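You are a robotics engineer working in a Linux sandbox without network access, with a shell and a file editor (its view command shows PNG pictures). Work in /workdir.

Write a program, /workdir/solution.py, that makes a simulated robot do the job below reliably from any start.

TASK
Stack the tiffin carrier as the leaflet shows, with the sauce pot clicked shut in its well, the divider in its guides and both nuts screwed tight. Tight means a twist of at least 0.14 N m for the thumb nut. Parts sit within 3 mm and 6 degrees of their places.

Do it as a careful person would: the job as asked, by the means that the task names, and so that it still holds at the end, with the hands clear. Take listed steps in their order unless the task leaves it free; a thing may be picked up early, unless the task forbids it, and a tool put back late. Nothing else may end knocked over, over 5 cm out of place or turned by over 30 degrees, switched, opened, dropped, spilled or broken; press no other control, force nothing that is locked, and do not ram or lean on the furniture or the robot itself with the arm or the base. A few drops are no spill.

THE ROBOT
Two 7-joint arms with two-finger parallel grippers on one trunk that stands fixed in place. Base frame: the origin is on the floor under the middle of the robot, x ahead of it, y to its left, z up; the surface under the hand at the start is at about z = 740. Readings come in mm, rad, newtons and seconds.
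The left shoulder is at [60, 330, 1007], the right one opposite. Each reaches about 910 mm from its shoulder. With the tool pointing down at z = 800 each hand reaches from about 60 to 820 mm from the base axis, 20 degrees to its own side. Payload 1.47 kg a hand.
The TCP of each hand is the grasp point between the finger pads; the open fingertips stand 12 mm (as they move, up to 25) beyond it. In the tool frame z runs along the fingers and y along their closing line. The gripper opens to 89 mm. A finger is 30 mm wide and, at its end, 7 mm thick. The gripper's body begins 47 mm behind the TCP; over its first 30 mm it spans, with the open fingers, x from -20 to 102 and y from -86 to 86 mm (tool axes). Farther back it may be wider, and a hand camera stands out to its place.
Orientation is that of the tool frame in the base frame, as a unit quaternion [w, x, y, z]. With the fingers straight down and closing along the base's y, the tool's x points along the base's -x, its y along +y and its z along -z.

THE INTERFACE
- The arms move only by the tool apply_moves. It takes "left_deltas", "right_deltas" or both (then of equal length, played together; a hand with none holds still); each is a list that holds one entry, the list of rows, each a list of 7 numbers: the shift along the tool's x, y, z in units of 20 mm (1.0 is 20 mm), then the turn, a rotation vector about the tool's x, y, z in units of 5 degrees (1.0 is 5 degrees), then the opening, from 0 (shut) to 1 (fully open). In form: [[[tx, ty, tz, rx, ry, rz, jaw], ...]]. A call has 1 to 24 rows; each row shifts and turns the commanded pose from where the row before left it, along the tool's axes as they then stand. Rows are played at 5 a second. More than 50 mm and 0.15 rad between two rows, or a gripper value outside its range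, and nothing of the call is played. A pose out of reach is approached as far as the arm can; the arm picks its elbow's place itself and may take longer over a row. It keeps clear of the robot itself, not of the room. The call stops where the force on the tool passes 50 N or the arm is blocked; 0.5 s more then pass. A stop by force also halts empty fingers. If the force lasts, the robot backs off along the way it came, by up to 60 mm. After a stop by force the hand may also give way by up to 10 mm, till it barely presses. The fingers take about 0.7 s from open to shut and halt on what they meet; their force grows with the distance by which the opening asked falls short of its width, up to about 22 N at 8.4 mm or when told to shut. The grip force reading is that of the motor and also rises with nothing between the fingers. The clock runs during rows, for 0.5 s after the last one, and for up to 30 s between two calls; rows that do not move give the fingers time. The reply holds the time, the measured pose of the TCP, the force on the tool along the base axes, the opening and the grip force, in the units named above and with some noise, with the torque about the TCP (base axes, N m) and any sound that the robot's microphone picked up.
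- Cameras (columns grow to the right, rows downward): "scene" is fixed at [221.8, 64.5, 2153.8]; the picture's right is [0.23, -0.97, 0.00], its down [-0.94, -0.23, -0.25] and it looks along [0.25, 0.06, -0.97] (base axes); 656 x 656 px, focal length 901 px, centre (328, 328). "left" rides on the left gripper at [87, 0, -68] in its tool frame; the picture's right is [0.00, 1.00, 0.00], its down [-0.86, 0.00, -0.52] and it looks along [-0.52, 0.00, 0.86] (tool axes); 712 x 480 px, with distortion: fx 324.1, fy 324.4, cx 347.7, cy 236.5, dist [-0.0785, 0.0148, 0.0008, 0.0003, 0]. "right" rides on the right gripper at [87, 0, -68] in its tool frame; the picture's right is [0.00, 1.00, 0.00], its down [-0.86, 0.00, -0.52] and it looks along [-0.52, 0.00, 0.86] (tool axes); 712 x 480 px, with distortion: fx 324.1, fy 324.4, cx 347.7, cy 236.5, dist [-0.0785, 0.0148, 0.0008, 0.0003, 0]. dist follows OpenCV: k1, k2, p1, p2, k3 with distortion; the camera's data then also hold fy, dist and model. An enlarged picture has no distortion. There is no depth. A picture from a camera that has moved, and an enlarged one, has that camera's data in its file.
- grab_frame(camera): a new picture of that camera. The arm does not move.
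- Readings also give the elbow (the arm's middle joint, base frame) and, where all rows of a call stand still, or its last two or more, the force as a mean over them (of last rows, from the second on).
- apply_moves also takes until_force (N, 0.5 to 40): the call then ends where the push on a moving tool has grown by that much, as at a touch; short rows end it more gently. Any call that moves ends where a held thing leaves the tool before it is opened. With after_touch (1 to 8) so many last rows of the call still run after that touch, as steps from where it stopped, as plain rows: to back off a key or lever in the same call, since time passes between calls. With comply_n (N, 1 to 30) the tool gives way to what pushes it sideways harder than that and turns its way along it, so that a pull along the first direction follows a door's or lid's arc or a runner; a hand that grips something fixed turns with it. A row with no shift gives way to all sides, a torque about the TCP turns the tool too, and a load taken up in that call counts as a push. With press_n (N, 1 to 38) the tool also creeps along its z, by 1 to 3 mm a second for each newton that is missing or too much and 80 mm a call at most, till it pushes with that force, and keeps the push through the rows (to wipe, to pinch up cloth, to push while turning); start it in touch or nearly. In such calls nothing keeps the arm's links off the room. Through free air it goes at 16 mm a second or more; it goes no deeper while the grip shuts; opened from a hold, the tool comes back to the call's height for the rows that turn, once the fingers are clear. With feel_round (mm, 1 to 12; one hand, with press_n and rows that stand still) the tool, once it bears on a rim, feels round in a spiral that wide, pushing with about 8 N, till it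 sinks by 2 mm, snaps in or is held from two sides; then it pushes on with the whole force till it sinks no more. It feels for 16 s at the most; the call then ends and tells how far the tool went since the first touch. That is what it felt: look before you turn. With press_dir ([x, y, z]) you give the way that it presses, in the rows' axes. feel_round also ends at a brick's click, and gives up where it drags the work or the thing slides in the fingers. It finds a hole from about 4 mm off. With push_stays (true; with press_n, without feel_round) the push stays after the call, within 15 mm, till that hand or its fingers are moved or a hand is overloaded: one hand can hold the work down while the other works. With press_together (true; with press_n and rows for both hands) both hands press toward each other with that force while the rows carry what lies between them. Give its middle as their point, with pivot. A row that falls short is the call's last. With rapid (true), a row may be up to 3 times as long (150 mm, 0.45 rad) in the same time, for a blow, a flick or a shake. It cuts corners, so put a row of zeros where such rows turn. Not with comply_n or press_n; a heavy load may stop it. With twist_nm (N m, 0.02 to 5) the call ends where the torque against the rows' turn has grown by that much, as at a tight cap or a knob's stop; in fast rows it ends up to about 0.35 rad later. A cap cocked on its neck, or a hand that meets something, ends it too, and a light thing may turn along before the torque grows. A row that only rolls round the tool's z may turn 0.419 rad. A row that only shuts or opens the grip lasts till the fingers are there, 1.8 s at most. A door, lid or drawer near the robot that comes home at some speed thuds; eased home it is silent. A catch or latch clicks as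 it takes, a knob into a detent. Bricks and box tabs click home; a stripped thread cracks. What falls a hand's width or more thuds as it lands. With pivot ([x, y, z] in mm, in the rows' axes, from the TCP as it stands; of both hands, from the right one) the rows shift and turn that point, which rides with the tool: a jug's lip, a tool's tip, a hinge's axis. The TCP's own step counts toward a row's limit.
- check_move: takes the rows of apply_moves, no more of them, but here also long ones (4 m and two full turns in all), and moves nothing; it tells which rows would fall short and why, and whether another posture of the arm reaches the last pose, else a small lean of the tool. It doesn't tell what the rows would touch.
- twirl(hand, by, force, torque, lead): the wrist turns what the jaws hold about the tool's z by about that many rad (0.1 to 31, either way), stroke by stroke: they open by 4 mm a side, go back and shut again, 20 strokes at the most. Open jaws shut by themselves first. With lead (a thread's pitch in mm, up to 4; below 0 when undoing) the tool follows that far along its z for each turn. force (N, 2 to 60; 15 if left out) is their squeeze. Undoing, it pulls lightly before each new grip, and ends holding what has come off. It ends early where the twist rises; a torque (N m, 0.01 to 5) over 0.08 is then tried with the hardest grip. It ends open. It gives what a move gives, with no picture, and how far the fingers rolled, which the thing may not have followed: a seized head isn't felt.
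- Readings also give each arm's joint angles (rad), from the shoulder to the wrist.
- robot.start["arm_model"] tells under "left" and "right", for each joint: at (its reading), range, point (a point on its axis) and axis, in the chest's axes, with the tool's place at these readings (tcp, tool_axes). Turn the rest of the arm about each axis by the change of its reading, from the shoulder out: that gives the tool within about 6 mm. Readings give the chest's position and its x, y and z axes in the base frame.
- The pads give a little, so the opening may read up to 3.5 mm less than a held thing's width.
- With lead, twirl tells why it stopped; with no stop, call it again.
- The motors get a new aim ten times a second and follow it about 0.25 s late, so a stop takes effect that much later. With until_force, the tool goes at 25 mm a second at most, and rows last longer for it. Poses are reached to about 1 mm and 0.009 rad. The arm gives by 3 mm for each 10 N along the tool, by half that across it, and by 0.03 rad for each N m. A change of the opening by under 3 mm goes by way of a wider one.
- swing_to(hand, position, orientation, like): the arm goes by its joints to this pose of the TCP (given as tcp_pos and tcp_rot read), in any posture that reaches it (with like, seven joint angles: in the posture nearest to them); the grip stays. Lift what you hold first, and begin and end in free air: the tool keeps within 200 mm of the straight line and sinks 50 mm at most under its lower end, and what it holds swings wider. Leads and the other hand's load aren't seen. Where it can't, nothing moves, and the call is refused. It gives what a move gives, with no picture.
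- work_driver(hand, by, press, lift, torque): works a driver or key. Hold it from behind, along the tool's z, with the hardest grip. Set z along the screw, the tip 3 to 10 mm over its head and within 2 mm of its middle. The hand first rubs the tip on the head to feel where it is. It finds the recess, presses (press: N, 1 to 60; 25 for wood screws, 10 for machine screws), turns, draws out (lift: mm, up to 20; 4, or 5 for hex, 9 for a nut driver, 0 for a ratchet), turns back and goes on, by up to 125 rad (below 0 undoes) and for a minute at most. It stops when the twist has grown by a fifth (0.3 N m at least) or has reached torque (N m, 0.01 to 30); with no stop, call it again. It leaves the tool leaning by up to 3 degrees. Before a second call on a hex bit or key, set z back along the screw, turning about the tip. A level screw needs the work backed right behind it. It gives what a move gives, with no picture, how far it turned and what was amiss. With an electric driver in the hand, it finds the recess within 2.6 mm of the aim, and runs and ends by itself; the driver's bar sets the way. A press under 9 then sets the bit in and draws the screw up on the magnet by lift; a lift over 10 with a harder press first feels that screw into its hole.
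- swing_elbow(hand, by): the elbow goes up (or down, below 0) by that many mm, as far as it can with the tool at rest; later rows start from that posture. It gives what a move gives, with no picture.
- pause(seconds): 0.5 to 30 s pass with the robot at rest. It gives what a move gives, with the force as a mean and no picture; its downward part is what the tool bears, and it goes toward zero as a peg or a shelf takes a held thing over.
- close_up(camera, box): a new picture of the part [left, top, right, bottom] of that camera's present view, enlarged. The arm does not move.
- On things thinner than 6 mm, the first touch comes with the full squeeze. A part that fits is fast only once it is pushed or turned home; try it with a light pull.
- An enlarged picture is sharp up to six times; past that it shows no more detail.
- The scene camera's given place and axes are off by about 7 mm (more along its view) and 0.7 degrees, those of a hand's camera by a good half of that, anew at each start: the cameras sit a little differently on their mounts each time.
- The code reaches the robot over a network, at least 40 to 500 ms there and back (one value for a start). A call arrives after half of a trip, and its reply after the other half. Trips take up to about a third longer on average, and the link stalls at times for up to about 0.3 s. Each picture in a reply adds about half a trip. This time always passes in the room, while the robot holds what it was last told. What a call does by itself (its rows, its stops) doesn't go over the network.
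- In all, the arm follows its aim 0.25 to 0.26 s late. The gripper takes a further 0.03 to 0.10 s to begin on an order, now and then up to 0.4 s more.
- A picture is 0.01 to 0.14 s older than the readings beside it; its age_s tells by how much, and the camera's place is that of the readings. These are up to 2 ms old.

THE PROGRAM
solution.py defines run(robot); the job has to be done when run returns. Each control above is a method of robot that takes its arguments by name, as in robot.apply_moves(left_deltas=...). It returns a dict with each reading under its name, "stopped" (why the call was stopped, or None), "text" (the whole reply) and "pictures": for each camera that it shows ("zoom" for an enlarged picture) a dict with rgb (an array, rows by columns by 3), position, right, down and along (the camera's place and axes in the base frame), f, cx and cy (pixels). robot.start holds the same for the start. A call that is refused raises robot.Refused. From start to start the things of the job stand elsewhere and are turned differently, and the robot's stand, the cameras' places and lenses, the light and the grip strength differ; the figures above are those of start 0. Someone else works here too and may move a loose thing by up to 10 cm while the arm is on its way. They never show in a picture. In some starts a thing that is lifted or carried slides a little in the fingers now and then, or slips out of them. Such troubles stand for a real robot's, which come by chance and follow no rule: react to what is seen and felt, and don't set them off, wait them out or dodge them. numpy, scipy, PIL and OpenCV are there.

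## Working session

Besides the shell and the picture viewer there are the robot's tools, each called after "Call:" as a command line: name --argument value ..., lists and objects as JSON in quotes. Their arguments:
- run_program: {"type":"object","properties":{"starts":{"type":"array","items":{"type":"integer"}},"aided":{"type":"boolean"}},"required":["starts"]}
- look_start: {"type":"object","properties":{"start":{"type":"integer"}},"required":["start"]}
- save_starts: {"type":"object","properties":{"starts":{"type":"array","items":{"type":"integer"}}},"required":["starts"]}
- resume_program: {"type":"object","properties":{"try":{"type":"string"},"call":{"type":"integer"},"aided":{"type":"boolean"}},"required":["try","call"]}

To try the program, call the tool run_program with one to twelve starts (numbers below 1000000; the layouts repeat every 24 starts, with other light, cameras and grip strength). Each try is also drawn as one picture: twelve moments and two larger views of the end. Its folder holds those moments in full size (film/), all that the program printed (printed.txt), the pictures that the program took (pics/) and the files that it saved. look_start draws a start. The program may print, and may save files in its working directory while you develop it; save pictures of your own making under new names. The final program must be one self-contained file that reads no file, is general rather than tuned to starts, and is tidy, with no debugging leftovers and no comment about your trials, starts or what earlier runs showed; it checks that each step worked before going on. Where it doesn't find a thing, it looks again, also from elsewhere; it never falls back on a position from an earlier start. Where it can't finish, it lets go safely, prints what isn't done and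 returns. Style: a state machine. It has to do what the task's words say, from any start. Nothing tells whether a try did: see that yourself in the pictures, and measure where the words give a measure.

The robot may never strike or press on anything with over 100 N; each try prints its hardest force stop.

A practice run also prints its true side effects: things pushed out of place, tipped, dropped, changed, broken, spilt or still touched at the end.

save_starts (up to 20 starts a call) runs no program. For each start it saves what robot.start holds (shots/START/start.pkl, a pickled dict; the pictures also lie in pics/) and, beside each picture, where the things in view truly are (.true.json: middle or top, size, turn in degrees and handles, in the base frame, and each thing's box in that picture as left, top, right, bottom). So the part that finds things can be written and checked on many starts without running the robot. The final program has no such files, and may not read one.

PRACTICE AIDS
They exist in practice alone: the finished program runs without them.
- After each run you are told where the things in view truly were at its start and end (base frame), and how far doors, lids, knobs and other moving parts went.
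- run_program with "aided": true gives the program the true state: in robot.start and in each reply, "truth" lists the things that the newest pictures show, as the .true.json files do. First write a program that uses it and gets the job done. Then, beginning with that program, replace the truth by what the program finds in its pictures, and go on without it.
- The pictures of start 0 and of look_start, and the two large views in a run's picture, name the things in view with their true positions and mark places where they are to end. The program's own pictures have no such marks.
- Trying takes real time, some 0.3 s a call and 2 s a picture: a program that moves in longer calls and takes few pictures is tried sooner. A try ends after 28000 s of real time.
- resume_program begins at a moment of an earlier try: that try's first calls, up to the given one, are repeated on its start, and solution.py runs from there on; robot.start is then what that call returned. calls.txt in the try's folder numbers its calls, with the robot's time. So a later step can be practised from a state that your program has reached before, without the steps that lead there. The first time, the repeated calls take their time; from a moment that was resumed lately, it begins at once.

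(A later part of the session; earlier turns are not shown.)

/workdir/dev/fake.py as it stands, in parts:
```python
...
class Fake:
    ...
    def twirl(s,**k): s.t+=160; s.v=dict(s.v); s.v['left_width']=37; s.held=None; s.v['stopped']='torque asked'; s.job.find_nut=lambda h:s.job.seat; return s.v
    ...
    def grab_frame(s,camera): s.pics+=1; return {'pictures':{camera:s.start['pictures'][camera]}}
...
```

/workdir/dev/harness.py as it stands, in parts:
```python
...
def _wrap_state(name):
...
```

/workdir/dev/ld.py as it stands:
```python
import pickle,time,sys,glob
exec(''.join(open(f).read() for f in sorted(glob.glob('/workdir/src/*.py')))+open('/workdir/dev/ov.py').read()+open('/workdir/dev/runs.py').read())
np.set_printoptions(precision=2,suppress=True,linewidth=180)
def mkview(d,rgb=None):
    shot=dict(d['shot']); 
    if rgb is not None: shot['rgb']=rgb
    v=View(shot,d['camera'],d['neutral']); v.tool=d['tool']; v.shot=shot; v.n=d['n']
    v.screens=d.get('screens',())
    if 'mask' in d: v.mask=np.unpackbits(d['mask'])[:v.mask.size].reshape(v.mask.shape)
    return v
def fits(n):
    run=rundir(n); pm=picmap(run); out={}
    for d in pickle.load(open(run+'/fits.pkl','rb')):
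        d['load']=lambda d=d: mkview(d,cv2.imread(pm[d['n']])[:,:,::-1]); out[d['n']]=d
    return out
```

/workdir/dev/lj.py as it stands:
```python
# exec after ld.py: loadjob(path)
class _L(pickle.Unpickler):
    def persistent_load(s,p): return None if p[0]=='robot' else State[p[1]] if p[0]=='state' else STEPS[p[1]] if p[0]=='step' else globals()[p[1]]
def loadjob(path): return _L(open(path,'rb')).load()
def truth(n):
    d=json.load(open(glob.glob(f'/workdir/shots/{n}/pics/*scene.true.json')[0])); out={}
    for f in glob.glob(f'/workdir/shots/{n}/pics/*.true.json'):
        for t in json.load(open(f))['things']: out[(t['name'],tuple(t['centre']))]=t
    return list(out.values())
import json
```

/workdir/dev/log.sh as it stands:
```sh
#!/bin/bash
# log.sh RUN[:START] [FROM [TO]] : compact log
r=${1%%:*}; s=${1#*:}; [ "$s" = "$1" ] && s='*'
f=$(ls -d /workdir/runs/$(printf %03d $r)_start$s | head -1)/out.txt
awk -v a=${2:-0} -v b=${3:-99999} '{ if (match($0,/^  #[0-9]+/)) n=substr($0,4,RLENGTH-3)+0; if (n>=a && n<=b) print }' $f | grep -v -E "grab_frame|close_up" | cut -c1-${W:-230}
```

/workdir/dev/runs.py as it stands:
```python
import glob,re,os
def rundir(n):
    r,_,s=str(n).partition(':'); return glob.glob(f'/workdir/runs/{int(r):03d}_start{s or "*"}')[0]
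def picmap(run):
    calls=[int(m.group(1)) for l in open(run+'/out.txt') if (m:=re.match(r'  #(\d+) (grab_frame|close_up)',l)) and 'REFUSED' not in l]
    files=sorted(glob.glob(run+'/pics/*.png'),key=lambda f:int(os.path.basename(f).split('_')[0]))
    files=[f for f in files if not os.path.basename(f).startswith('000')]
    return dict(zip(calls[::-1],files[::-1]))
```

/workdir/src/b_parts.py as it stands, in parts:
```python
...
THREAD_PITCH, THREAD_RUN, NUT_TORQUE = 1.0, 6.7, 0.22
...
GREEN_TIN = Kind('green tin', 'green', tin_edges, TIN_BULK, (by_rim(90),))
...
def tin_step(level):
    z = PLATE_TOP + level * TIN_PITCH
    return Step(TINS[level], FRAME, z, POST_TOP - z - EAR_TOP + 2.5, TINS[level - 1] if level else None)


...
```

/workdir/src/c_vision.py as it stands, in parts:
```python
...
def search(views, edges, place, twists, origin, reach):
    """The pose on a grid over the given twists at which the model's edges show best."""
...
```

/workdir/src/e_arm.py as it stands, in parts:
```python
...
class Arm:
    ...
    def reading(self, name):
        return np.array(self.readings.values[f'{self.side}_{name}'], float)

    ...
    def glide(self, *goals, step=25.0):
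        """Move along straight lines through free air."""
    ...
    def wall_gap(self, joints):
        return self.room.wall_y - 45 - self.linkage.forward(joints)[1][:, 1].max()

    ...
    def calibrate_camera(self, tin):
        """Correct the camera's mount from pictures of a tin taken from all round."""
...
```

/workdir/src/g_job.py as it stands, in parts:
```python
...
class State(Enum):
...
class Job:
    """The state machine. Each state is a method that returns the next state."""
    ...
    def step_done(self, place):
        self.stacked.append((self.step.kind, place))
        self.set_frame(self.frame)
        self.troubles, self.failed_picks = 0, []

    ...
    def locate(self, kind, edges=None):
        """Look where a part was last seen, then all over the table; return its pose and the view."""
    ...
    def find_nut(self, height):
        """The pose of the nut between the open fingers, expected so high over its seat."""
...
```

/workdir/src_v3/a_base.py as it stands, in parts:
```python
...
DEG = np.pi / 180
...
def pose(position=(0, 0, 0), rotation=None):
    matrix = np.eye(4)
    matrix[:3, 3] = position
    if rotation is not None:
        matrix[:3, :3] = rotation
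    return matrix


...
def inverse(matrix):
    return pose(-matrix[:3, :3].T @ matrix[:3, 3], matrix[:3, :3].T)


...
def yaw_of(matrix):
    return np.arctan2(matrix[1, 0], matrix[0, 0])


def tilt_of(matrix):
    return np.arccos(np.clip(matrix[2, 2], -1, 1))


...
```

```bash
cd /workdir && cat build.py && ls dev && cat dev/harness.py 2>/dev/null | head -220
```

```text
"""build.py final | build.py [resume=PATH] [stop=EXPR] [exp=FILE] [pics=0] [save=0]"""
import sys,glob
src=''.join(open(f).read() for f in sorted(glob.glob('/workdir/src/*.py')))
o=dict(a.split('=',1) for a in sys.argv[1:] if '=' in a)
if 'final' not in sys.argv:
    src+='\n'+open('/workdir/dev/ov.py').read()+f"\nRESUME={o.get('resume')!r}\nPICTURES={o.get('pics',1)}\nSAVE={o.get('save',1)}\nSTOP={'lambda job: '+o['stop'] if 'stop' in o else None}\nEXPERIMENT=None\n"
    src+=open('/workdir/dev/harness.py').read()
    if 'exp' in o: src+='\n'+open(o['exp']).read()
compile(src,'solution.py','exec'); open('/workdir/solution.py','w').write(src)
cal0.pkl
col.py
e1.py
e2.py
e3.py
ed.py
fake.py
h1.py
h2.py
harness.py
holds.pkl
holds.py
ld.py
lib0.py
lj.py
log.sh
m2.py
m3.py
m4.py
m5.py
m6.py
m7.py
m8.py
meas.py
o.png
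o2.png
ov.py
reach.py
runs.py
sh.py
t1.py
t10.py
t11.py
t12.py
t13.py
t14.py
t15.py
t16.py
t17.py
t2.py
t3.py
t4.py
t5.py
t6.py
t7.py
t8.py
t9.py
tcal.py
tcal2.py
tdet.py
tik.py
v1.py
v2.py
v3.py
v4.py
wides.py
x1.py
x2.py
x3.py
x4.py


# ================================================================ development harness
import re, sys, pickle, time, traceback, os, io
np.set_printoptions(precision=2, suppress=True, linewidth=200)
NAMES={'tiffin frame':FRAME,'green tiffin tin':GREEN_TIN,'yellow tiffin tin':YELLOW_TIN,'pink tiffin tin':PINK_TIN,'divider':DIVIDER,'sauce pot':POT,'sauce pot stopper':STOPPER,'tiffin lid':LID,'tiffin handle':HANDLE,'thumb nut':NUT}
class Spy:
    def __init__(s, robot): s.r=robot; s.start=robot.start; s.Refused=robot.Refused; s.n=0; s.truth=None; s.side='left'; s.pic=0
    def __getattr__(s, name):
        f=getattr(s.r,name)
        def g(**k):
            s.n+=1
            try: r=f(**k)
            except s.r.Refused as e: print(f'  #{s.n} {name} REFUSED',e,{a:b for a,b in k.items() if 'deltas' not in a}); raise
            side=k.get('hand') or k.get('camera') or ('right' if 'right_deltas' in k else 'left' if 'left_deltas' in k else s.side); s.side=side
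            if 'truth' in r: s.truth=r['truth']
            if name in('grab_frame','close_up'): print(f'  #{s.n} {name} {k.get("box","")}'); s.pic=s.n; return r
            rows=k.get(side+'_deltas',[[]])[0]; opt={a:b for a,b in k.items() if a not in('hand','position','orientation','like','seconds') and 'deltas' not in a}
            known=('t:','left_','right_','chest','left joints allow','right joints allow')
            extra=' | '.join(l for l in r['text'].split('\n') if l and not l.startswith(known))
            extra=re.sub(r' \((left|right) hand\)','',extra); extra=re.sub(r'the force on the tool changed by as much as was asked[^|]*','TOUCH ',extra)
            if side+'_tcp_pos' in r:
                print(f'  #{s.n} {r["t"]:.0f}s {name[:5]}{len(rows) or ""} {side[0]} {r[side+"_tcp_pos"]} w{r[side+"_width"]} F{r.get(side+"_mean force",r[side+"_wrist_force"])} M{r[side+"_ft_torque"]} {opt or ""} {extra[:400]}')
            else: print(f'  #{s.n} {name} {r["text"][:400]}')
            return r
        return g
class Saver(pickle.Pickler):
    def persistent_id(s,o):
        if isinstance(o,Spy): return ('robot',0)
        if isinstance(o,State): return ('state',o.name)
        if isinstance(o,Step): return ('step',STEPS.index(o))
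        if isinstance(o,(Kind,type)) or callable(o):
            for n,v in globals().items():
                if v is o and (isinstance(o,Kind) or getattr(o,'__module__',None)==Job.__module__): return ('global',n)
class Loader(pickle.Unpickler):
    def persistent_load(s,p):
        return SPY if p[0]=='robot' else State[p[1]] if p[0]=='state' else STEPS[p[1]] if p[0]=='step' else globals()[p[1]]
_view_init=View.__init__
def _vi(s,shot,*a,**k): _view_init(s,shot,*a,**k); s.shot=shot; s.n=SPY.pic if SPY else 0
View.__init__=_vi; SPY=None; QUIET=[0]
_fit=fit
def true_of(kind,near):
    ts=[t for t in (SPY.truth or []) if NAMES.get(t['name']) is kind] if not isinstance(SPY.truth,dict) else [t for t in SPY.truth['things'] if NAMES.get(t['name']) is kind]
    return min(ts,key=lambda t:np.linalg.norm(np.array(t['centre'][:2])-near[:2])) if ts else None
def fit(views,edges,guess,loose,fine=None,origin=None):
    place,ag=_fit(views,edges,guess,loose,fine,origin)
    if QUIET[0]: return place,ag
    who=sys._getframe(1).f_code.co_name; name=getattr(edges,'__name__','posts').replace('<lambda>','posts')
    d=inverse(guess)@place
    print(f' FIT {who} {name} #{views[-1].n} at {place[:3,3]} yaw {yaw_of(place)/DEG:.1f} tilt {tilt_of(place)/DEG:.1f} moved {place[:3,3]-guess[:3,3]} {rotvec_of(d)/DEG} agree {ag:.2f}')
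    if PICTURES:
        for v in views:
            cv2.imwrite(f'f{v.n:04d}_{who}_{name}.jpg',overlay(v,[(edges,place)],v.shot['rgb']))
            keep=dict(shot={k:x for k,x in v.shot.items() if k!='rgb'},camera=v.camera,screens=v.screens,neutral=v.neutral,tool=v.tool,mask=np.packbits(v.mask),guess=guess,place=place,loose=loose,fine=fine,origin=origin,edges=name,who=who,n=v.n)
            FITS.append(keep)
    return place,ag
FITS=[]; T0=time.time()
_calibrate=calibrate
def calibrate(views,tin):
    m0=inverse(views[0].tool)@views[0].camera; QUIET[0]=1
    try: ag=_calibrate(views,tin)
    finally: QUIET[0]=0
    d=inverse(m0)@inverse(views[0].tool)@views[0].camera
    print(f' CAL {len(views)} views agree {ag:.2f} shift {d[:3,3]} turn {rotvec_of(d)/DEG}'); return ag
_spot=spot
def spot(view,kind,*a,**k):
    f=_spot(view,kind,*a,**k); print(f' SPOT #{view.n} {kind.name}:',' '.join(f'{p[:2,3].round()}' for p in f)); return f
def dump_room(job):
    r=job.room; im=np.full(r.taken.shape+(3,),230,np.uint8); im[r.taken]=(60,60,60); im[r.gap_to_tall<0]=(0,0,200); im[:,r.cells[0,:,1]>=r.wall_y]=(200,100,0)
    cv2.imwrite(f'room{SPY.n:04d}.png',cv2.resize(im[::-1,::-1],None,fx=2,fy=2,interpolation=cv2.INTER_NEAREST))
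def _wrap_state(name):
    f=getattr(Job,name)
    def g(job):
        SPY.t0=time.time()
        print(f'== {name} step {len(job.stacked)} call {SPY.n} real {time.time()-T0:.0f}')
        if SAVE:
            with open(f's{SPY.n}.pkl','wb') as o: Saver(o).dump(job)
        if name in('state_pick','state_calibrate'): dump_room(job)
        if name=='state_pick': p=job.pick; print(' PICK',p.arm.side,'lean',round(np.arccos(-p.on_part[2,2])/DEG),'skew',round(tilt_of(p.tip)/DEG),'at',(job.place@p.on_part)[:3,3],'heading',round(yaw_of(job.place@p.on_part)/DEG),'gap',round(p.room_at(job.place),1),'relay',job.spot[:2,3] if p.relayed else None)
        if STOP and STOP(job): return State.DONE
        try: return f(job)
        except Trouble as e: print('!! TROUBLE',name,e); raise
    setattr(Job,name,g)
for _n in [n for n in vars(Job) if n.startswith('state_')]: _wrap_state(_n)
def fix_job(job):
    r=job.room
    if r.cells[0,0,0]!=WORK_X[0]:
        n=Room(); k=n.taken.shape[0]-r.taken.shape[0]; n.wall_y=r.wall_y; n.pillars=r.pillars
        n.taken[k:]=r.taken; n.gap_to_loose=n._gaps(n.taken); n.gap_to_tall=np.pad(r.gap_to_tall,((k,0),(0,0)),'edge'); r.__dict__.update(n.__dict__)
        job.stacked=[(kd,level_pose([*p[:2,3],TABLE_Z+st.z],yaw_of(p))) for (kd,p),st in zip(job.stacked,STEPS)]
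    job.__dict__.setdefault('failed_picks',[])
    job.left.swivels=(30*DEG,50*DEG,70*DEG)
_ho=Job.height_over
def _height_over(s,p):
    h=_ho(s,p); print(f'   height {h:.1f} tilt {tilt_of(s.arm.tool@s.arm.load.hold)/DEG:.1f} ({sys._getframe(1).f_code.co_name})'); return h
Job.height_over=_height_over
_ch=Job.check_hold
def _check_hold(s):
    h=s.arm.load.hold; r=_ch(s); d=s.arm.load.hold@inverse(h)
    if s.arm.load.hold is not h: print('!! slid',s.arm.load.kind.name,s.state.name,d[:3,3].round(1),(rotvec_of(d)/DEG).round(1))
    return r
Job.check_hold=_check_hold
_tc=tin_colour
def tin_colour(view,place,least=0.15):
    k=_tc(view,place,least)
    if least>0.15: print(f' TIN #{view.n}',k and k.name,[l for l in (0.4,0.5,0.6,0.7,0.8,0.9) if _tc(view,place,l)][-1:])
    return k
_keep=Arm.keep_aim
def keep_aim(s,c):
    d=s.tool[:3,3]-c[:3,3]; TRACK.append((SPY.n,*d))
    if np.linalg.norm(d)>2: print('   miss',d)
    _keep(s,c)
Arm.keep_aim=keep_aim; TRACK=[]
def run(robot):
    global SPY
    real=sys.stdout; sys.stdout=open('out.txt','w',buffering=1); SPY=Spy(robot)
    try:
        if RESUME:
            job=Loader(open(RESUME,'rb')).load(); SPY.n=int(os.path.basename(RESUME)[1:-4])
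            for a in(job.left,job.right): a.at_rest=False
            job.left.rest()
            fix_job(job)
        else: job=Job(SPY)
        (EXPERIMENT or Job.run)(job)
    except Exception: traceback.print_exc(file=sys.stdout); print(traceback.format_exc()[-300:],file=real)
    finally:
        pickle.dump(FITS,open('fits.pkl','wb')); pickle.dump(TRACK,open('track.pkl','wb')); sys.stdout=real
        print(''.join(l for l in open('out.txt') if l.startswith(('!!','Not done'))).replace('!! TROUBLE state_','')[-300:])
```

```bash
cd /workdir && W=330 dev/log.sh 016:23 620 700; ls runs/016_start23 | head -5; cat dev/x4.py; cat dev/t16.py
```

```text
calls.txt
f0018_fit_roughly_frame_edges.jpg
f0018_measure_frame_edges.jpg
f0034_fit_roughly_tin_edges.jpg
f0034_measure_tin_edges.jpg
def nut_h(job,h):
    arm=job.arm; guess=raised(job.seat,h); v=arm.camera.of(nut_edges,guess,14)
    p,a=fit([v],nut_edges,guess,freedom(np.eye(3),(1,1,5))); print('NUT h',p[2,3]-job.seat[2,3],'tool-rel',(inverse(arm.tool)@p)[:3,3]); return p[2,3]-job.seat[2,3]
def carrier(job):
    arm=job.arm; v=arm.camera.wide(); fit([v],handle_edges,job.place_of(HANDLE),on_table(HANDLE,6))
def screw(job):
    arm=job.arm
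    arm.lower(job.over(job.mouth,0),1,3); h=job.height; print('height',h)
    nut_h(job,h)
    for by in (6.3,12.6,25,25,25):
        stop=arm.call('twirl',hand='left',by=by,force=15,torque=0.2,lead=1.0)
        print('TEXT',[l for l in arm.readings.values['text'].split('\n') if not l.startswith(('left_','right_','chest'))],'STOP',stop,[k for k in arm.readings.values if not k.startswith(('left','right'))])
        arm.opening=arm.width; job.released=arm.load or job.released; arm.load=None
        h=nut_h(job,h-by/6.3 if h-by/6.3>0 else 0); carrier(job)
        if stop or h<0.3: break
    arm.glide(arm.aim@pose((0,0,-45)),step=12)
    return State.CHECK
Job.state_screw=screw; _wrap_state('state_screw')
exec(open('dev/ld.py').read()); exec(open('dev/lj.py').read())
for f in sys.argv[1:]:
    job=loadjob(f); a=job.left; print(f,job.state.name,a.reading('joint angles'),a.reading('elbow'),a.tool[:3,3],round(yaw_of(a.tool)/DEG),'wall',job.room.wall_y,a.wall_gap(a.reading('joint angles')))ls: cannot access '/workdir/runs/014_start23': No such file or directory
awk: fatal: cannot open file `/out.txt' for reading: No such file or directory
```

```bash
cd /workdir && cat dev/log.sh; cat dev/ld.py | head -40; ls runs | tail -15; sed -n '/#62[0-9] /,$p' runs/016_start23/out.txt | cut -c1-330 | head -120
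```

```text
#!/bin/bash
# log.sh RUN[:START] [FROM [TO]] : compact log
r=${1%%:*}; s=${1#*:}; [ "$s" = "$1" ] && s='*'
f=$(ls -d /workdir/runs/$(printf %03d $r)_start$s | head -1)/out.txt
awk -v a=${2:-0} -v b=${3:-99999} '{ if (match($0,/^  #[0-9]+/)) n=substr($0,4,RLENGTH-3)+0; if (n>=a && n<=b) print }' $f | grep -v -E "grab_frame|close_up" | cut -c1-${W:-230}
import pickle,time,sys,glob
exec(''.join(open(f).read() for f in sorted(glob.glob('/workdir/src/*.py')))+open('/workdir/dev/ov.py').read()+open('/workdir/dev/runs.py').read())
np.set_printoptions(precision=2,suppress=True,linewidth=180)
def mkview(d,rgb=None):
    shot=dict(d['shot']); 
    if rgb is not None: shot['rgb']=rgb
    v=View(shot,d['camera'],d['neutral']); v.tool=d['tool']; v.shot=shot; v.n=d['n']
    v.screens=d.get('screens',())
    if 'mask' in d: v.mask=np.unpackbits(d['mask'])[:v.mask.size].reshape(v.mask.shape)
    return v
def fits(n):
    run=rundir(n); pm=picmap(run); out={}
    for d in pickle.load(open(run+'/fits.pkl','rb')):
        d['load']=lambda d=d: mkview(d,cv2.imread(pm[d['n']])[:,:,::-1]); out[d['n']]=d
    return out
015_start7
015_start8
015_start9
016_start18
016_start19
016_start20
016_start21
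016_start22
016_start23
016_start28
016_start33
016_start34
016_start37
016_start40
016_start8
  #620 1052s twirl l [643.2, 75.2, 935.0] w37.7 F[-0.26, 0.01, -0.05] M[0.02, 0.02, -0.04] {'by': 25.0, 'force': 15, 'torque': 0.22, 'lead': 1.0} fingers rolled: 18.5 | strokes: 7
  #621 1054s pause l [643.2, 75.2, 935.0] w37.7 F[-0.09, 0.0, 0.1] M[0.02, 0.05, 0.01]  
  #622 close_up [241, 251, 438, 385]
 FIT find_nut nut_edges #622 at [642.86  75.42 902.61] yaw 0.0 tilt 0.0 moved [-0.34  0.22  1.17] [0. 0. 0.] agree 0.98
  #623 1055s apply1 l [643.3, 75.3, 933.8] w37.7 F[0.1, 0.2, 0.0] M[-0.01, -0.01, 0.0] {'until_force': 5} 
  #624 1115s twirl l [642.0, 75.1, 931.9] w37.7 F[0.11, 0.16, -0.1] M[-0.01, -0.01, -0.04] {'by': 25.0, 'force': 15, 'torque': 0.22, 'lead': 1.0} fingers rolled: 16.057 | strokes: 6
  #625 1116s pause l [642.0, 75.1, 931.9] w37.7 F[-0.24, 0.1, -0.22] M[-0.03, -0.01, 0.0]  
  #626 close_up [239, 256, 440, 392]
 FIT find_nut nut_edges #626 at [642.02  75.16 900.09] yaw 0.0 tilt 0.0 moved [ 0.02  0.06 -1.34] [0. 0. 0.] agree 0.99
  #627 1118s apply1 l [642.0, 75.1, 931.9] w37.7 F[-0.3, -0.3, -0.6] M[0.0, 0.04, -0.03] {'until_force': 5} 
  #628 1142s twirl l [641.7, 75.0, 930.5] w37.7 F[0.05, 0.27, -0.3] M[-0.02, -0.02, 0.0] {'by': 25.0, 'force': 15, 'torque': 0.22, 'lead': 1.0} fingers rolled: 2.356 | strokes: 3 | stopped: the twist at the wrist rose to the torque asked for
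  #629 1143s pause l [641.7, 75.0, 930.6] w37.7 F[-0.1, 0.04, 0.37] M[0.0, -0.02, -0.01]  
  #630 close_up [239, 258, 441, 395]
 FIT find_nut nut_edges #630 at [641.22  75.15 899.78] yaw 0.0 tilt 0.0 moved [-0.48  0.15 -1.65] [0. 0. 0.] agree 1.00
  #631 1145s apply4 l [641.0, 74.1, 974.9] w37.7 F[-0.6, -0.4, -0.2] M[0.02, -0.02, 0.04]  
== state_find_carrier step 9 call 631 real 2119
  #632 1147s apply2 l [641.4, 75.3, 1022.4] w37.7 F[-0.2, 0.0, 0.0] M[-0.01, -0.03, -0.01]  
   miss [ 0.4  1.2 -2.5]
  #633 1149s apply2 l [641.4, 75.3, 1022.4] w88.8 F[0.3, 0.11, -0.13] M[0.01, 0.0, 0.04]  
   miss [ 0.38  1.14 -2.37]
  #634 1150s apply1 l [641.3, 76.2, 1023.5] w88.8 F[0.3, -0.2, 0.2] M[0.01, 0.01, -0.05]  
  #635 1152s swing l [621.9, 118.8, 1025.0] w88.8 F[-0.8, 0.8, 0.6] M[-0.01, -0.01, 0.02]  
  #636 1154s swing l [601.5, 159.8, 1023.9] w88.8 F[0.0, 0.4, -0.1] M[-0.03, -0.04, 0.0]  
  #637 1155s apply1 l [601.7, 160.0, 1019.2] w88.8 F[0.9, 0.0, -0.5] M[0.0, 0.02, 0.02]  
  #638 1156s pause l [601.6, 159.8, 1018.9] w88.8 F[-0.18, 0.13, -0.15] M[0.01, 0.01, 0.02]  
  #639 grab_frame 
  #640 close_up [213, 142, 485, 325]
 FIT measure carrier_edges #640 at [639.36 144.9  740.  ] yaw 90.3 tilt 0.0 moved [-2.14  1.9   0.  ] [ 0.    0.   -1.71] agree 0.55
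== state_find_part step 9 call 640 real 2136
  #641 1159s apply1 l [601.9, 159.7, 1024.7] w88.8 F[0.9, 0.3, -0.7] M[0.02, 0.02, 0.01]  
  #642 1161s swing l [332.3, 125.0, 1023.8] w88.8 F[-1.0, -0.1, -0.4] M[-0.02, -0.03, 0.0]  
  #643 1162s apply1 l [332.3, 126.0, 1018.4] w88.8 F[0.6, 0.7, 1.0] M[-0.02, -0.01, 0.0]  
  #644 1163s pause l [332.3, 125.9, 1018.4] w88.8 F[0.26, -0.01, -0.19] M[0.04, -0.04, -0.01]  
  #645 grab_frame 
 SPOT #645 nut: [367.  94.]
  #646 close_up [289, 191, 408, 271]
 FIT measure nut_edges #646 at [366.81  93.24 740.  ] yaw 116.6 tilt 0.0 moved [-0.04 -0.56  0.  ] [0. 0. 0.] agree 1.00
== state_pick step 9 call 646 real 2147
 PICK left lean 0 skew 0 at [366.81  93.24 772.16] heading -3 gap 111.0 relay None
  #647 1166s apply2 l [332.3, 125.9, 1018.4] w42.8 F[-0.03, 0.02, -0.09] M[0.0, -0.01, -0.01]  
  #648 1167s apply1 l [332.2, 126.0, 1024.8] w42.8 F[0.8, -0.4, 0.7] M[-0.01, 0.01, 0.0]  
  #649 1169s swing l [367.0, 93.1, 1024.5] w42.8 F[0.5, -0.6, -0.3] M[0.03, -0.02, -0.02]  
  #650 1172s apply8 l [366.9, 91.8, 827.8] w42.8 F[0.4, -0.2, -0.4] M[0.02, 0.01, 0.0]  
  #651 1173s pause l [367.0, 91.9, 828.0] w42.8 F[0.28, -0.3, -0.04] M[-0.02, -0.06, -0.03]  
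  #652 close_up [277, 200, 400, 283]
 FIT measure nut_edges #652 at [366.81  93.25 740.  ] yaw 116.6 tilt 0.0 moved [-0.    0.01  0.  ] [0. 0. 0.] agree 1.00
  #653 1175s apply2 l [366.9, 91.5, 806.8] w42.8 F[-1.0, -0.1, 0.0] M[0.01, 0.01, -0.03]  
  #654 1177s apply7 l [366.0, 93.2, 771.4] w42.8 F[-0.1, 0.5, 0.0] M[0.02, -0.02, 0.04] {'until_force': 6} 
  #655 1178s apply2 l [366.0, 93.3, 771.2] w24.8 F[0.04, -0.03, 0.15] M[0.0, -0.01, -0.01]  
  #656 1180s pause l [366.0, 93.3, 771.2] w24.8 F[0.2, -0.17, 0.08] M[0.04, 0.0, -0.01]  
  #657 close_up [256, 265, 424, 378]
 FIT take_hold nut_edges #657 at [367.29  93.29 740.  ] yaw 116.6 tilt 0.0 moved [0.49 0.03 0.  ] [0. 0. 0.] agree 1.00
 FIT read_hold nut_edges #657 at [367.16  93.18 739.88] yaw 116.6 tilt 0.5 moved [-0.13 -0.1  -0.12] [ 0.23  0.41 -0.  ] agree 1.00
  #658 1182s apply4 l [365.8, 93.1, 797.4] w24.8 F[-0.5, -0.7, -0.5] M[0.01, 0.01, 0.01]  
== state_align step 9 call 658 real 2173
  #659 1186s apply10 l [366.9, 92.8, 1024.0] w24.8 F[-0.1, -0.2, -0.5] M[0.0, 0.0, 0.01]  
  #660 1188s swing l [592.8, 213.3, 1025.0] w24.8 F[-0.3, 0.0, -0.3] M[-0.03, -0.04, 0.0]  
  #661 1190s apply3 l [592.0, 212.6, 969.6] w24.8 F[0.1, -0.3, -0.4] M[-0.02, 0.0, 0.02]  
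  #662 1191s pause l [592.0, 212.7, 969.8] w24.8 F[-0.25, -0.13, -0.48] M[-0.02, 0.02, 0.04]  
  #663 close_up [247, 258, 432, 383]
 FIT read_hold nut_edges #663 at [593.17 212.76 938.39] yaw 120.2 tilt 0.4 moved [-0.05 -0.02 -0.09] [0.05 0.09 0.  ] agree 1.00
 FIT read_hold nut_edges #663 at [593.17 212.76 938.39] yaw 120.2 tilt 0.4 moved [-0.05 -0.02 -0.09] [0.05 0.1  0.  ] agree 1.00
  #664 close_up [278, 129, 396, 209]
 FIT state_align posts #664 at [639.37 144.18 740.  ] yaw 90.3 tilt 0.0 moved [ 0.01 -0.72  0.  ] [0. 0. 0.] agree 1.00
  #665 1194s apply2 l [637.9, 212.4, 970.0] w24.8 F[0.1, 0.7, -0.3] M[-0.05, 0.0, 0.01]  
== state_enter step 9 call 665 real 2196
  #666 1195s apply2 l [637.8, 213.2, 963.1] w24.8 F[-0.8, -0.3, -1.3] M[0.0, 0.01, -0.01]  
  #667 1196s pause l [637.8, 213.2, 963.0] w24.8 F[-0.14, 0.03, -0.6] M[-0.02, 0.01, 0.02]  
  #668 close_up [247, 258, 432, 383]
 FIT read_hold nut_edges #668 at [638.84 213.02 931.54] yaw 120.2 tilt 0.8 moved [-0.13 -0.01 -0.14] [ 0.11 -0.01  0.  ] agree 1.00
 FIT read_hold nut_edges #668 at [638.84 213.02 931.54] yaw 120.2 tilt 0.8 moved [-0.13 -0.01 -0.14] [ 0.11 -0.01  0.  ] agree 1.00
  #669 1198s apply1 l [637.5, 213.1, 959.4] w24.8 F[0.3, 0.4, -1.2] M[0.01, 0.03, -0.01]  
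  #670 1201s apply12 l [637.7, 213.1, 948.4] w24.8 F[0.3, 0.0, -0.1] M[-0.01, -0.03, -0.02] {'until_force': 5.0, 'comply_n': 2} 
   height 18.0 tilt 0.2 (ease_down)
  #671 1202s pause l [637.7, 213.2, 948.6] w24.8 F[0.11, 0.31, -0.36] M[0.03, -0.01, 0.01]  
  #672 close_up [247, 258, 432, 383]
 FIT read_hold nut_edges #672 at [638.68 213.01 917.1 ] yaw 120.2 tilt 0.8 moved [-0.19 -0.02 -0.18] [ 0.22 -0.01  0.  ] agree 1.00
 FIT read_hold nut_edges #672 at [638.67 213.01 917.1 ] yaw 120.2 tilt 0.8 moved [-0.19 -0.02 -0.18] [ 0.22 -0.01  0.  ] agree 1.00
   height 18.2 tilt 0.2 (state_enter)
  #673 1206s apply16 l [637.6, 213.6, 937.2] w24.8 F[1.3, 0.1, 0.0] M[0.04, 0.03, 0.02] {'until_force': 5.0, 'comply_n': 2} stopped in row 16: TOUCH 
   height 6.8 tilt 0.1 (ease_down)
== state_screw step 9 call 673 real 2223
  #674 1268s twirl l [638.0, 213.3, 934.5] w37.8 F[-0.19, -0.15, -0.05] M[0.01, 0.01, -0.02] {'by': 25.0, 'force': 15, 'torque': 0.22, 'lead': 1.0} fingers rolled: 18.5 | strokes: 7
  #675 1270s pause l [638.0, 213.3, 934.5] w37.8 F[-0.24, 0.11, 0.14] M[-0.02, 0.0, 0.04]  
  #676 close_up [240, 252, 439, 386]
 FIT find_nut nut_edges #676 at [638.14 213.51 902.64] yaw 0.0 tilt 0.0 moved [0.14 0.21 1.2 ] [0. 0. 0.] agree 0.98
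  #677 1271s apply1 l [638.2, 213.3, 933.6] w37.8 F[0.4, 0.1, 0.4] M[-0.04, -0.01, 0.02] {'until_force': 5} 
  #678 1349s twirl l [636.7, 207.3, 943.8] w5.8 F[-0.4, -2.0, -0.02] M[-0.01, 0.06, 0.0] {'by': 25.0, 'force': 15, 'torque': 0.22, 'lead': 1.0} fingers rolled: 9.774 | strokes: 4 | stopped: the grip shut on nothing
  #679 1350s pause l [636.7, 207.4, 943.8] w5.8 F[0.23, -0.44, -0.22] M[0.0, 0.04, -0.03]  
  #680 close_up [246, 238, 433, 364]
 FIT find_nut nut_edges #680 at [635.34 207.39 897.06] yaw 0.0 tilt 0.0 moved [-1.36  0.09 -4.37] [0. 0. 0.] agree 0.75
  #681 1352s apply8 l [637.0, 207.7, 943.5] w6.3 F[-1.3, 0.1, 0.7] M[0.01, 0.01, -0.01] {'until_force': 5} stopped in row 4: TOUCH 
  #682 1397s twirl l [645.1, 207.3, 944.3] w12.7 F[0.23, -0.04, 0.09] M[-0.02, -0.01, 0.0] {'by': 25.0, 'force': 15, 'torque': 0.22, 'lead': 1.0} fingers rolled: 6.702 | strokes: 7 | stopped: it turns too hard, or the strokes slip, at about 0.10 N m
  #683 1398s pause l [645.1, 207.3, 944.3] w12.7 F[-0.09, 0.08, -0.11] M[0.02, 0.02, 0.02]  
  #684 close_up [247, 238, 433, 364]
 FIT find_nut nut_edges #684 at [645.09 207.08 901.37] yaw 0.0 tilt 0.0 moved [-0.01 -0.22 -0.07] [0. 0. 0.] agree 0.98
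  #685 1400s apply6 l [645.8, 207.6, 943.7] w12.7 F[-0.7, -0.4, 0.5] M[0.02, 0.03, 0.01] {'until_force': 5} stopped in row 4: TOUCH 
  #686 1411s twirl l [644.9, 208.3, 943.6] w12.7 F[-0.01, -0.1, 0.29] M[0.02, 0.03, -0.02] {'by': -3.0, 'force': 15, 'torque': 0.22, 'lead': -1.0} fingers rolled: -3.002 | strokes: 2
  #687 1473s twirl l [644.8, 208.3, 944.0] w12.7 F[0.17, -0.09, -0.01] M[-0.05, 0.0, -0.02] {'by': 25.0, 'force': 15, 'torque': 0.22, 'lead': 1.0} fingers rolled: 21.118 | strokes: 7
  #688 1474s pause l [644.8, 208.3, 944.0] w12.7 F[-0.24, 0.14, -0.2] M[0.02, -0.03, 0.04]  
  #689 close_up [247, 239, 434, 365]
 FIT find_nut nut_edges #689 at [644.09 208.51 901.34] yaw 0.0 tilt 0.0 moved [-0.71  0.21 -0.09] [0. 0. 0.] agree 0.93
  #690 1476s apply6 l [644.9, 208.2, 943.6] w12.7 F[-0.4, 0.3, 0.7] M[0.01, 0.01, 0.02] {'until_force': 5} stopped in row 3: TOUCH 
!! TROUBLE state_screw the nut does not come tight
SCREW: the nut does not come tight
== state_give_up step 9 call 690 real 2826
  #691 1478s pause l [645.0, 208.2, 943.6] w12.7 F[-0.01, 0.22, 0.16] M[0.0, -0.01, -0.01]  
  #692 1479s apply2 l [645.0, 208.2, 943.6] w20.9 F[-0.23, -0.05, -0.03] M[0.02, 0.02, -0.02]  
  #693 1480s apply4 l [645.0, 207.8, 1025.2] w20.9 F[0.2, -0.2, 0.1] M[0.01, -0.01, 0.01]  
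== state_finish step 9 call 693 real 2834
  #694 1482s swing l [566.3, 221.0, 1035.0] w20.9 F[0.1, -0.2, 0.8] M[-0.01, -0.05, 0.0]  
  #695 1484s swing l [487.7, 233.0, 1043.2] w20.9 F[-0.2, 0.6, 0.9] M[0.06, 0.02, -0.01]  
  #696 1487s swing l [330.1, 260.1, 1060.0] w20.9 F[0.0, 0.2, -0.2] M[0.0, 0.0, -0.01]  
Not done: the nut
```

```bash
cd /workdir && sed -n 672,682p runs/016_start23/calls.txt | cut -c1-400; ls runs/016_start23/film runs/016_start23/*.pkl | tail -40; python3 dev/t16.py runs/016_start23/s619.pkl runs/016_start23/s631.pkl runs/016_start23/s673.pkl runs/016_start23/s690.pkl; cat dev/runs.py; cat dev/lj.py
```

```text
672 1202.2 s close_up
673 1206.5 s apply_moves
674 1268.4 s twirl
675 1269.7 s pause
676 1269.9 s close_up
677 1271.2 s apply_moves
678 1349.0 s twirl
679 1350.3 s pause
680 1350.5 s close_up
681 1352.3 s apply_moves
682 1396.7 s twirl
runs/016_start23/s494.pkl
runs/016_start23/s497.pkl
runs/016_start23/s503.pkl
runs/016_start23/s506.pkl
runs/016_start23/s518.pkl
runs/016_start23/s532.pkl
runs/016_start23/s541.pkl
runs/016_start23/s548.pkl
runs/016_start23/s560.pkl
runs/016_start23/s567.pkl
runs/016_start23/s575.pkl
runs/016_start23/s581.pkl
runs/016_start23/s584.pkl
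runs/016_start23/s592.pkl
runs/016_start23/s604.pkl
runs/016_start23/s611.pkl
runs/016_start23/s619.pkl
runs/016_start23/s631.pkl
runs/016_start23/s640.pkl
runs/016_start23/s646.pkl
runs/016_start23/s658.pkl
runs/016_start23/s665.pkl
runs/016_start23/s673.pkl
runs/016_start23/s690.pkl
runs/016_start23/s693.pkl
runs/016_start23/track.pkl

runs/016_start23/film:
00_0s.png
01_46s.png
02_97s.png
03_143s.png
04_224s.png
05_321s.png
06_498s.png
07_683s.png
08_843s.png
09_986s.png
10_1269s.png
11_1487s.png
runs/016_start23/s619.pkl SCREW [ 0.9   0.74 -0.78  1.25  0.51  1.34 -0.07] [ 228.1  174.8 1197.9] [643.3  75.5 937.6] -13 wall 496.0 190.67390438464287
runs/016_start23/s631.pkl FIND_CARRIER [ 0.15  0.63  0.42  1.19 -0.26  1.37 -1.81] [ 263.9  278.4 1215.4] [641.   74.1 974.9] -135 wall 496.0 87.80537935482238
runs/016_start23/s673.pkl SCREW [ 0.94  0.65 -1.    1.54  0.57  1.27 -0.14] [ 213.3  194.  1218.5] [637.6 213.6 937.2] 0 wall 496.0 170.2459540461631
runs/016_start23/s690.pkl GIVE_UP [-0.23  0.52  0.57  1.48 -0.29  1.23 -3.  ] [ 245.6  347.2 1241.4] [644.9 208.2 943.6] 166 wall 496.0 14.25820616286859
import glob,re,os
def rundir(n):
    r,_,s=str(n).partition(':'); return glob.glob(f'/workdir/runs/{int(r):03d}_start{s or "*"}')[0]
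def picmap(run):
    calls=[int(m.group(1)) for l in open(run+'/out.txt') if (m:=re.match(r'  #(\d+) (grab_frame|close_up)',l)) and 'REFUSED' not in l]
    files=sorted(glob.glob(run+'/pics/*.png'),key=lambda f:int(os.path.basename(f).split('_')[0]))
    files=[f for f in files if not os.path.basename(f).startswith('000')]
    return dict(zip(calls[::-1],files[::-1]))
# exec after ld.py: loadjob(path)
class _L(pickle.Unpickler):
    def persistent_load(s,p): return None if p[0]=='robot' else State[p[1]] if p[0]=='state' else STEPS[p[1]] if p[0]=='step' else globals()[p[1]]
def loadjob(path): return _L(open(path,'rb')).load()
def truth(n):
    d=json.load(open(glob.glob(f'/workdir/shots/{n}/pics/*scene.true.json')[0])); out={}
    for f in glob.glob(f'/workdir/shots/{n}/pics/*.true.json'):
        for t in json.load(open(f))['things']: out[(t['name'],tuple(t['centre']))]=t
    return list(out.values())
import json
```

```bash
cd /workdir && cat > dev/t18.py <<'E'
import re,glob,sys,numpy as np
for f in sorted(glob.glob('/workdir/runs/01[4-9]_*/out.txt')+glob.glob('/workdir/runs/02*_*/out.txt')):
    prev=None; out=[]
    for l in open(f):
        m=re.match(r'  #(\d+) (\d+)s (\w+) l (\[.*?\]) w([\d.]+)',l)
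        if not m: continue
        t=int(m[2]); p=np.array(eval(m[4]))
        if m[3]=='twirl':
            r=re.search(r'rolled: ([-\d.]+) \| strokes: (\d+)',l)
            out.append(f"{t-prev[0]}s/{r[2]}/{float(r[1]):.1f} d{np.linalg.norm((p-prev[1])[:2]):.1f} z{p[2]-prev[1][2]:.1f}"+('*' if 'asked' in l else '!' if 'stopped' in l else '')+(f' @{p[0]:.0f},{p[1]:.0f} ||' if 'stopped' in l else ';'))
        prev=(t,p)
    if out: print(f.split('/')[-2],' '.join(out))
E
python3 dev/t18.py
```

```text
014_start12 21s/2/2.8 d1.2 z-2.5! @635,56 || 28s/4/6.3 d0.3 z-0.9; 50s/6/12.6 d1.2 z-1.1; 71s/8/17.8 d2.1 z-2.3* @632,52 || 20s/2/3.1 d1.0 z-1.5! @604,190 ||
015_start1 62s/7/18.7 d2.7 z-2.4; 59s/6/15.9 d0.6 z-2.0; 24s/3/2.6 d0.4 z0.4* @633,110 || 62s/7/18.7 d0.2 z-2.7; 59s/6/15.9 d1.1 z-2.0; 24s/3/2.4 d0.1 z0.0* @650,246 ||
015_start17 61s/7/18.5 d1.0 z-1.8; 71s/7/19.0 d0.9 z-3.3; 20s/2/0.0 d0.1 z0.4* @654,67 || 62s/7/18.5 d0.6 z-4.0; 59s/6/15.9 d0.2 z-3.7; 24s/3/2.5 d0.3 z-0.7* @588,188 ||
015_start6 61s/7/18.7 d0.4 z-3.4; 60s/6/16.1 d0.7 z-1.7; 23s/3/2.4 d0.9 z-0.9* @590,84 ||
015_start7 61s/7/18.7 d0.8 z-2.4; 68s/7/19.0 d0.6 z-2.6; 20s/2/0.0 d0.4 z-1.1* @621,167 || 62s/7/18.5 d0.3 z-3.4; 59s/6/16.1 d1.1 z-2.0; 24s/3/2.3 d1.7 z-0.1* @625,305 ||
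016_start18 61s/7/18.7 d0.4 z-3.1; 60s/6/16.1 d0.1 z-1.9; 24s/3/2.4 d0.1 z-1.1* @607,76 || 61s/7/18.7 d0.9 z-4.1; 70s/7/19.0 d1.4 z-2.5; 20s/2/0.0 d0.5 z0.4* @622,213 ||
016_start19 61s/7/18.5 d0.2 z-2.4; 60s/6/16.1 d0.3 z-3.0; 24s/3/2.4 d0.7 z-1.2* @614,187 || 62s/7/18.5 d0.7 z-2.7; 60s/6/15.9 d0.8 z-2.9; 24s/3/2.5 d0.7 z-2.1* @610,325 ||
016_start20 62s/7/18.9 d0.3 z-1.9; 60s/6/15.9 d0.9 z-1.9; 24s/3/2.4 d0.6 z-0.3* @638,46 || 60s/7/18.7 d0.1 z-1.8; 77s/8/18.4 d0.9 z-3.5* @649,184 ||
016_start21 60s/7/18.5 d1.1 z-2.8; 59s/6/16.1 d0.4 z-2.6; 24s/3/2.4 d0.1 z-0.1* @584,63 || 61s/7/18.5 d0.4 z-3.8; 69s/7/19.0 d0.6 z-2.4; 20s/2/0.0 d0.3 z-0.1* @584,200 ||
016_start22 60s/7/18.7 d1.1 z-2.6; 60s/6/16.1 d1.3 z-1.5; 24s/3/2.4 d1.6 z0.1* @593,92 || 61s/7/18.7 d0.9 z-2.2; 60s/6/15.9 d0.4 z-2.0; 24s/3/2.5 d0.5 z-0.3* @590,228 ||
016_start23 60s/7/18.5 d0.3 z-2.6; 60s/6/16.1 d1.3 z-1.9; 24s/3/2.4 d0.3 z-1.4* @642,75 || 62s/7/18.5 d0.5 z-2.7; 78s/4/9.8 d6.2 z10.2! @637,207 || 45s/7/6.7 d8.1 z0.8! @645,207 || 11s/2/-3.0 d1.1 z-0.1; 62s/7/21.1 d0.1 z0.4;
016_start28 62s/7/18.9 d0.5 z-2.4; 77s/8/18.2 d1.0 z-2.9* @645,152 || 62s/7/18.7 d0.3 z-2.3; 59s/6/16.1 d0.5 z-2.5; 25s/3/2.4 d0.1 z0.3* @629,288 ||
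016_start33 61s/7/18.5 d1.2 z-3.4; 60s/6/15.9 d0.7 z-1.9; 33s/4/3.4 d0.2 z-0.8* @560,95 || 62s/7/18.5 d3.5 z-2.5; 60s/6/15.9 d1.1 z-3.2; 32s/4/3.2 d0.1 z-1.3* @592,230 ||
016_start34 62s/7/18.5 d0.5 z-2.0; 60s/6/16.1 d0.8 z-1.9; 24s/3/2.4 d0.2 z-0.2* @648,103 || 61s/7/18.5 d0.4 z-2.8; 60s/6/16.1 d0.7 z-2.0; 24s/3/2.3 d0.6 z-0.7* @635,240 ||
016_start8 62s/7/18.7 d1.0 z-3.3; 60s/6/16.1 d2.7 z-2.0; 24s/3/2.4 d1.5 z-0.5* @628,86 || 61s/7/18.7 d1.1 z-2.7; 60s/6/16.2 d1.7 z-0.9; 23s/3/2.4 d0.1 z0.3* @638,222 ||
```

View /workdir/runs/016_start23/film/10_1269s.png

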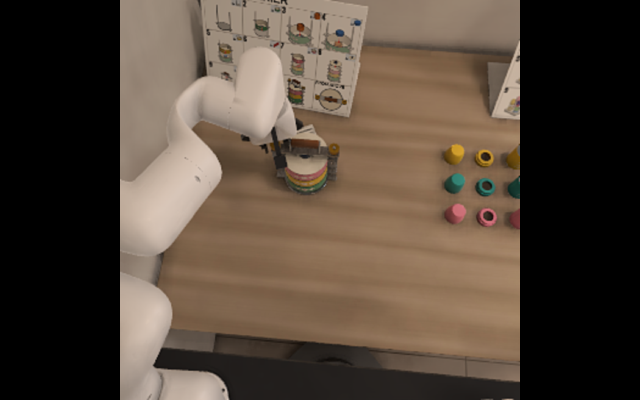

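```bash
cd /workdir && cat > dev/x5.py <<'E'
def show(job,tag):
    a=job.left; q=a.reading('joint angles'); print('   Q',tag,q,'elbow',a.reading('elbow'),'wall',round(a.wall_gap(q)),'yaw',round(yaw_of(a.tool)/DEG),'tilt',round(180-tilt_of(a.tool)/DEG,1))
def EXPERIMENT(job):
    arm=job.arm; show(job,'start'); print(arm.linkage.low,arm.linkage.high)
    job.released,arm.load=arm.load,None
    for by in (25,)+(2.6,)*9:
        stop=arm.twirl(float(by)); show(job,by)
        nut=job.find_nut(THREAD_RUN/3); print('   H',nut[2,3]-job.seat[2,3],(inverse(arm.tool)@nut)[:3,3])
        SPY.grab_frame(camera='scene')
        if stop: break
    arm.glide(arm.aim@pose((0,0,-45)),step=12)
E
python3 build.py resume=/workdir/runs/016_start23/s673.pkl exp=dev/x5.py
```

```text
(no output)
```

Call:
resume_program --try "016_start23" --call 673

```text
start 23: the program ran to its end; ended at 1214 s after 4 calls; force stops 0; side effects: tiffin frame is still touched; picture: runs/017_start23/film.png
truly, at the start (base frame, mm): tiffin frame middle [639.0, 145.0, 832.0], turned 92.0 degrees; green tiffin tin middle [515.0, 366.0, 762.0], turned -47.0 degrees; yellow tiffin tin middle [711.0, 359.0, 762.0], turned -91.0 degrees; pink tiffin tin middle [565.0, -56.0, 762.0], turned -87.0 degrees; divider middle [763.0, 167.0, 761.0], turned -65.0 degrees; sauce pot middle [474.0, 97.0, 752.0], turned -19.0 degrees; tiffin lid middle [717.0, -44.0, 752.0], turned -61.0 degrees; tiffin handle middle [721.0, -172.0, 761.0], turned 176.0 degrees; sauce pot stopper middle [417.0, 205.0, 747.0], turned -12.0 degrees; thumb nut middle [367.0, 93.0, 748.0], turned -33.0 degrees; thumb nut middle [529.0, 229.0, 748.0], turned -136.0 degrees; pink hood middle [560.0, -255.0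, 763.0], turned -90.0 degrees
truly, at the end (base frame, mm): tiffin frame middle [646.0, 146.0, 832.0], turned 88.0 degrees; green tiffin tin middle [646.0, 147.0, 770.0], turned -91.0 degrees; yellow tiffin tin middle [646.0, 147.0, 811.0], turned -91.0 degrees; pink tiffin tin middle [646.0, 147.0, 852.0], turned -91.0 degrees; divider middle [645.0, 146.0, 810.0], turned -1.0 degrees; sauce pot middle [645.0, 147.0, 764.0], turned -50.0 degrees; tiffin lid middle [601.0, -40.0, 752.0], turned -61.0 degrees; tiffin handle middle [472.0, -171.0, 751.0], turned 177.0 degrees; sauce pot stopper middle [645.0, 147.0, 779.0], turned -57.0 degrees; thumb nut middle [488.0, 208.0, 748.0], turned 8.0 degrees; thumb nut middle [644.0, 77.0, 908.0], turned 178.0 degrees; divider holder middle [763.0, 167.0, 748.0], turned -65.0 degrees; leaflet middle [945.0, 239.0, 873.0], turned -97.0 degrees; pink baby bottle middle [560.0, -425.0, 796.0], turned -90.0 degrees; pink collar middle [560.0, -340.0, 749.0], turned -90.0 degrees
File "solution.py", line 2149, in EXPERIMENT
    nut=job.find_nut(THREAD_RUN/3); print('   H',nut[2,3]-job.seat[2,3],(inverse(arm.tool)@nut)[:3,3])
  File "solution.py", line 1765, in find_nut
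    raise Trouble('the nut is no longer on its post')
<run_path>.Trouble: the nut is no longer on its post
```

```bash
cd /workdir && cat > dev/x5.py <<'E'
STEPS=STEPS[-2:][::-1]
def show(job,tag):
    a=job.left; q=a.reading('joint angles'); print('   Q',tag,q,'elbow',a.reading('elbow'),'wall',round(a.wall_gap(q)),'yaw',round(yaw_of(a.tool)/DEG),'tilt',round(180-tilt_of(a.tool)/DEG,1))
def cal(job):
    job.left.calibrate_camera(job.locate(GREEN_TIN)[0]); job.right.camera.calibrated=True
    job.sighted[GREEN_TIN]=[]
    return State.FIND_CARRIER
Job.state_calibrate=cal
_sv=Job.state_survey
def survey(job):
    global STEPS
    keep=STEPS; STEPS=(tin_step(0),)+keep
    try: return _sv(job)
    finally: STEPS=keep
Job.state_survey=survey
def screw(job):
    arm=job.arm; show(job,'start'); print(arm.linkage.low,arm.linkage.high)
    job.released,arm.load=arm.load,None
    plan=(2.6,)*12 if len(job.stacked) else (25,25,25)
    for by in plan:
        stop=arm.twirl(float(by)); show(job,by)
        print('   TEXT',[l for l in arm.readings.values['text'].split('\n') if not l.startswith(('left_','right_','chest'))])
        SPY.grab_frame(camera='scene')
        if stop: break
    arm.glide(arm.aim@pose((0,0,-45)),step=12)
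    job.step_done(job.seat)
    return State.FIND_CARRIER if len(job.stacked) < len(STEPS) else State.FINISH
Job.state_screw=screw; _wrap_state('state_screw')
SAVE=0
E
python3 build.py exp=dev/x5.py
```

```text
(no output)
```

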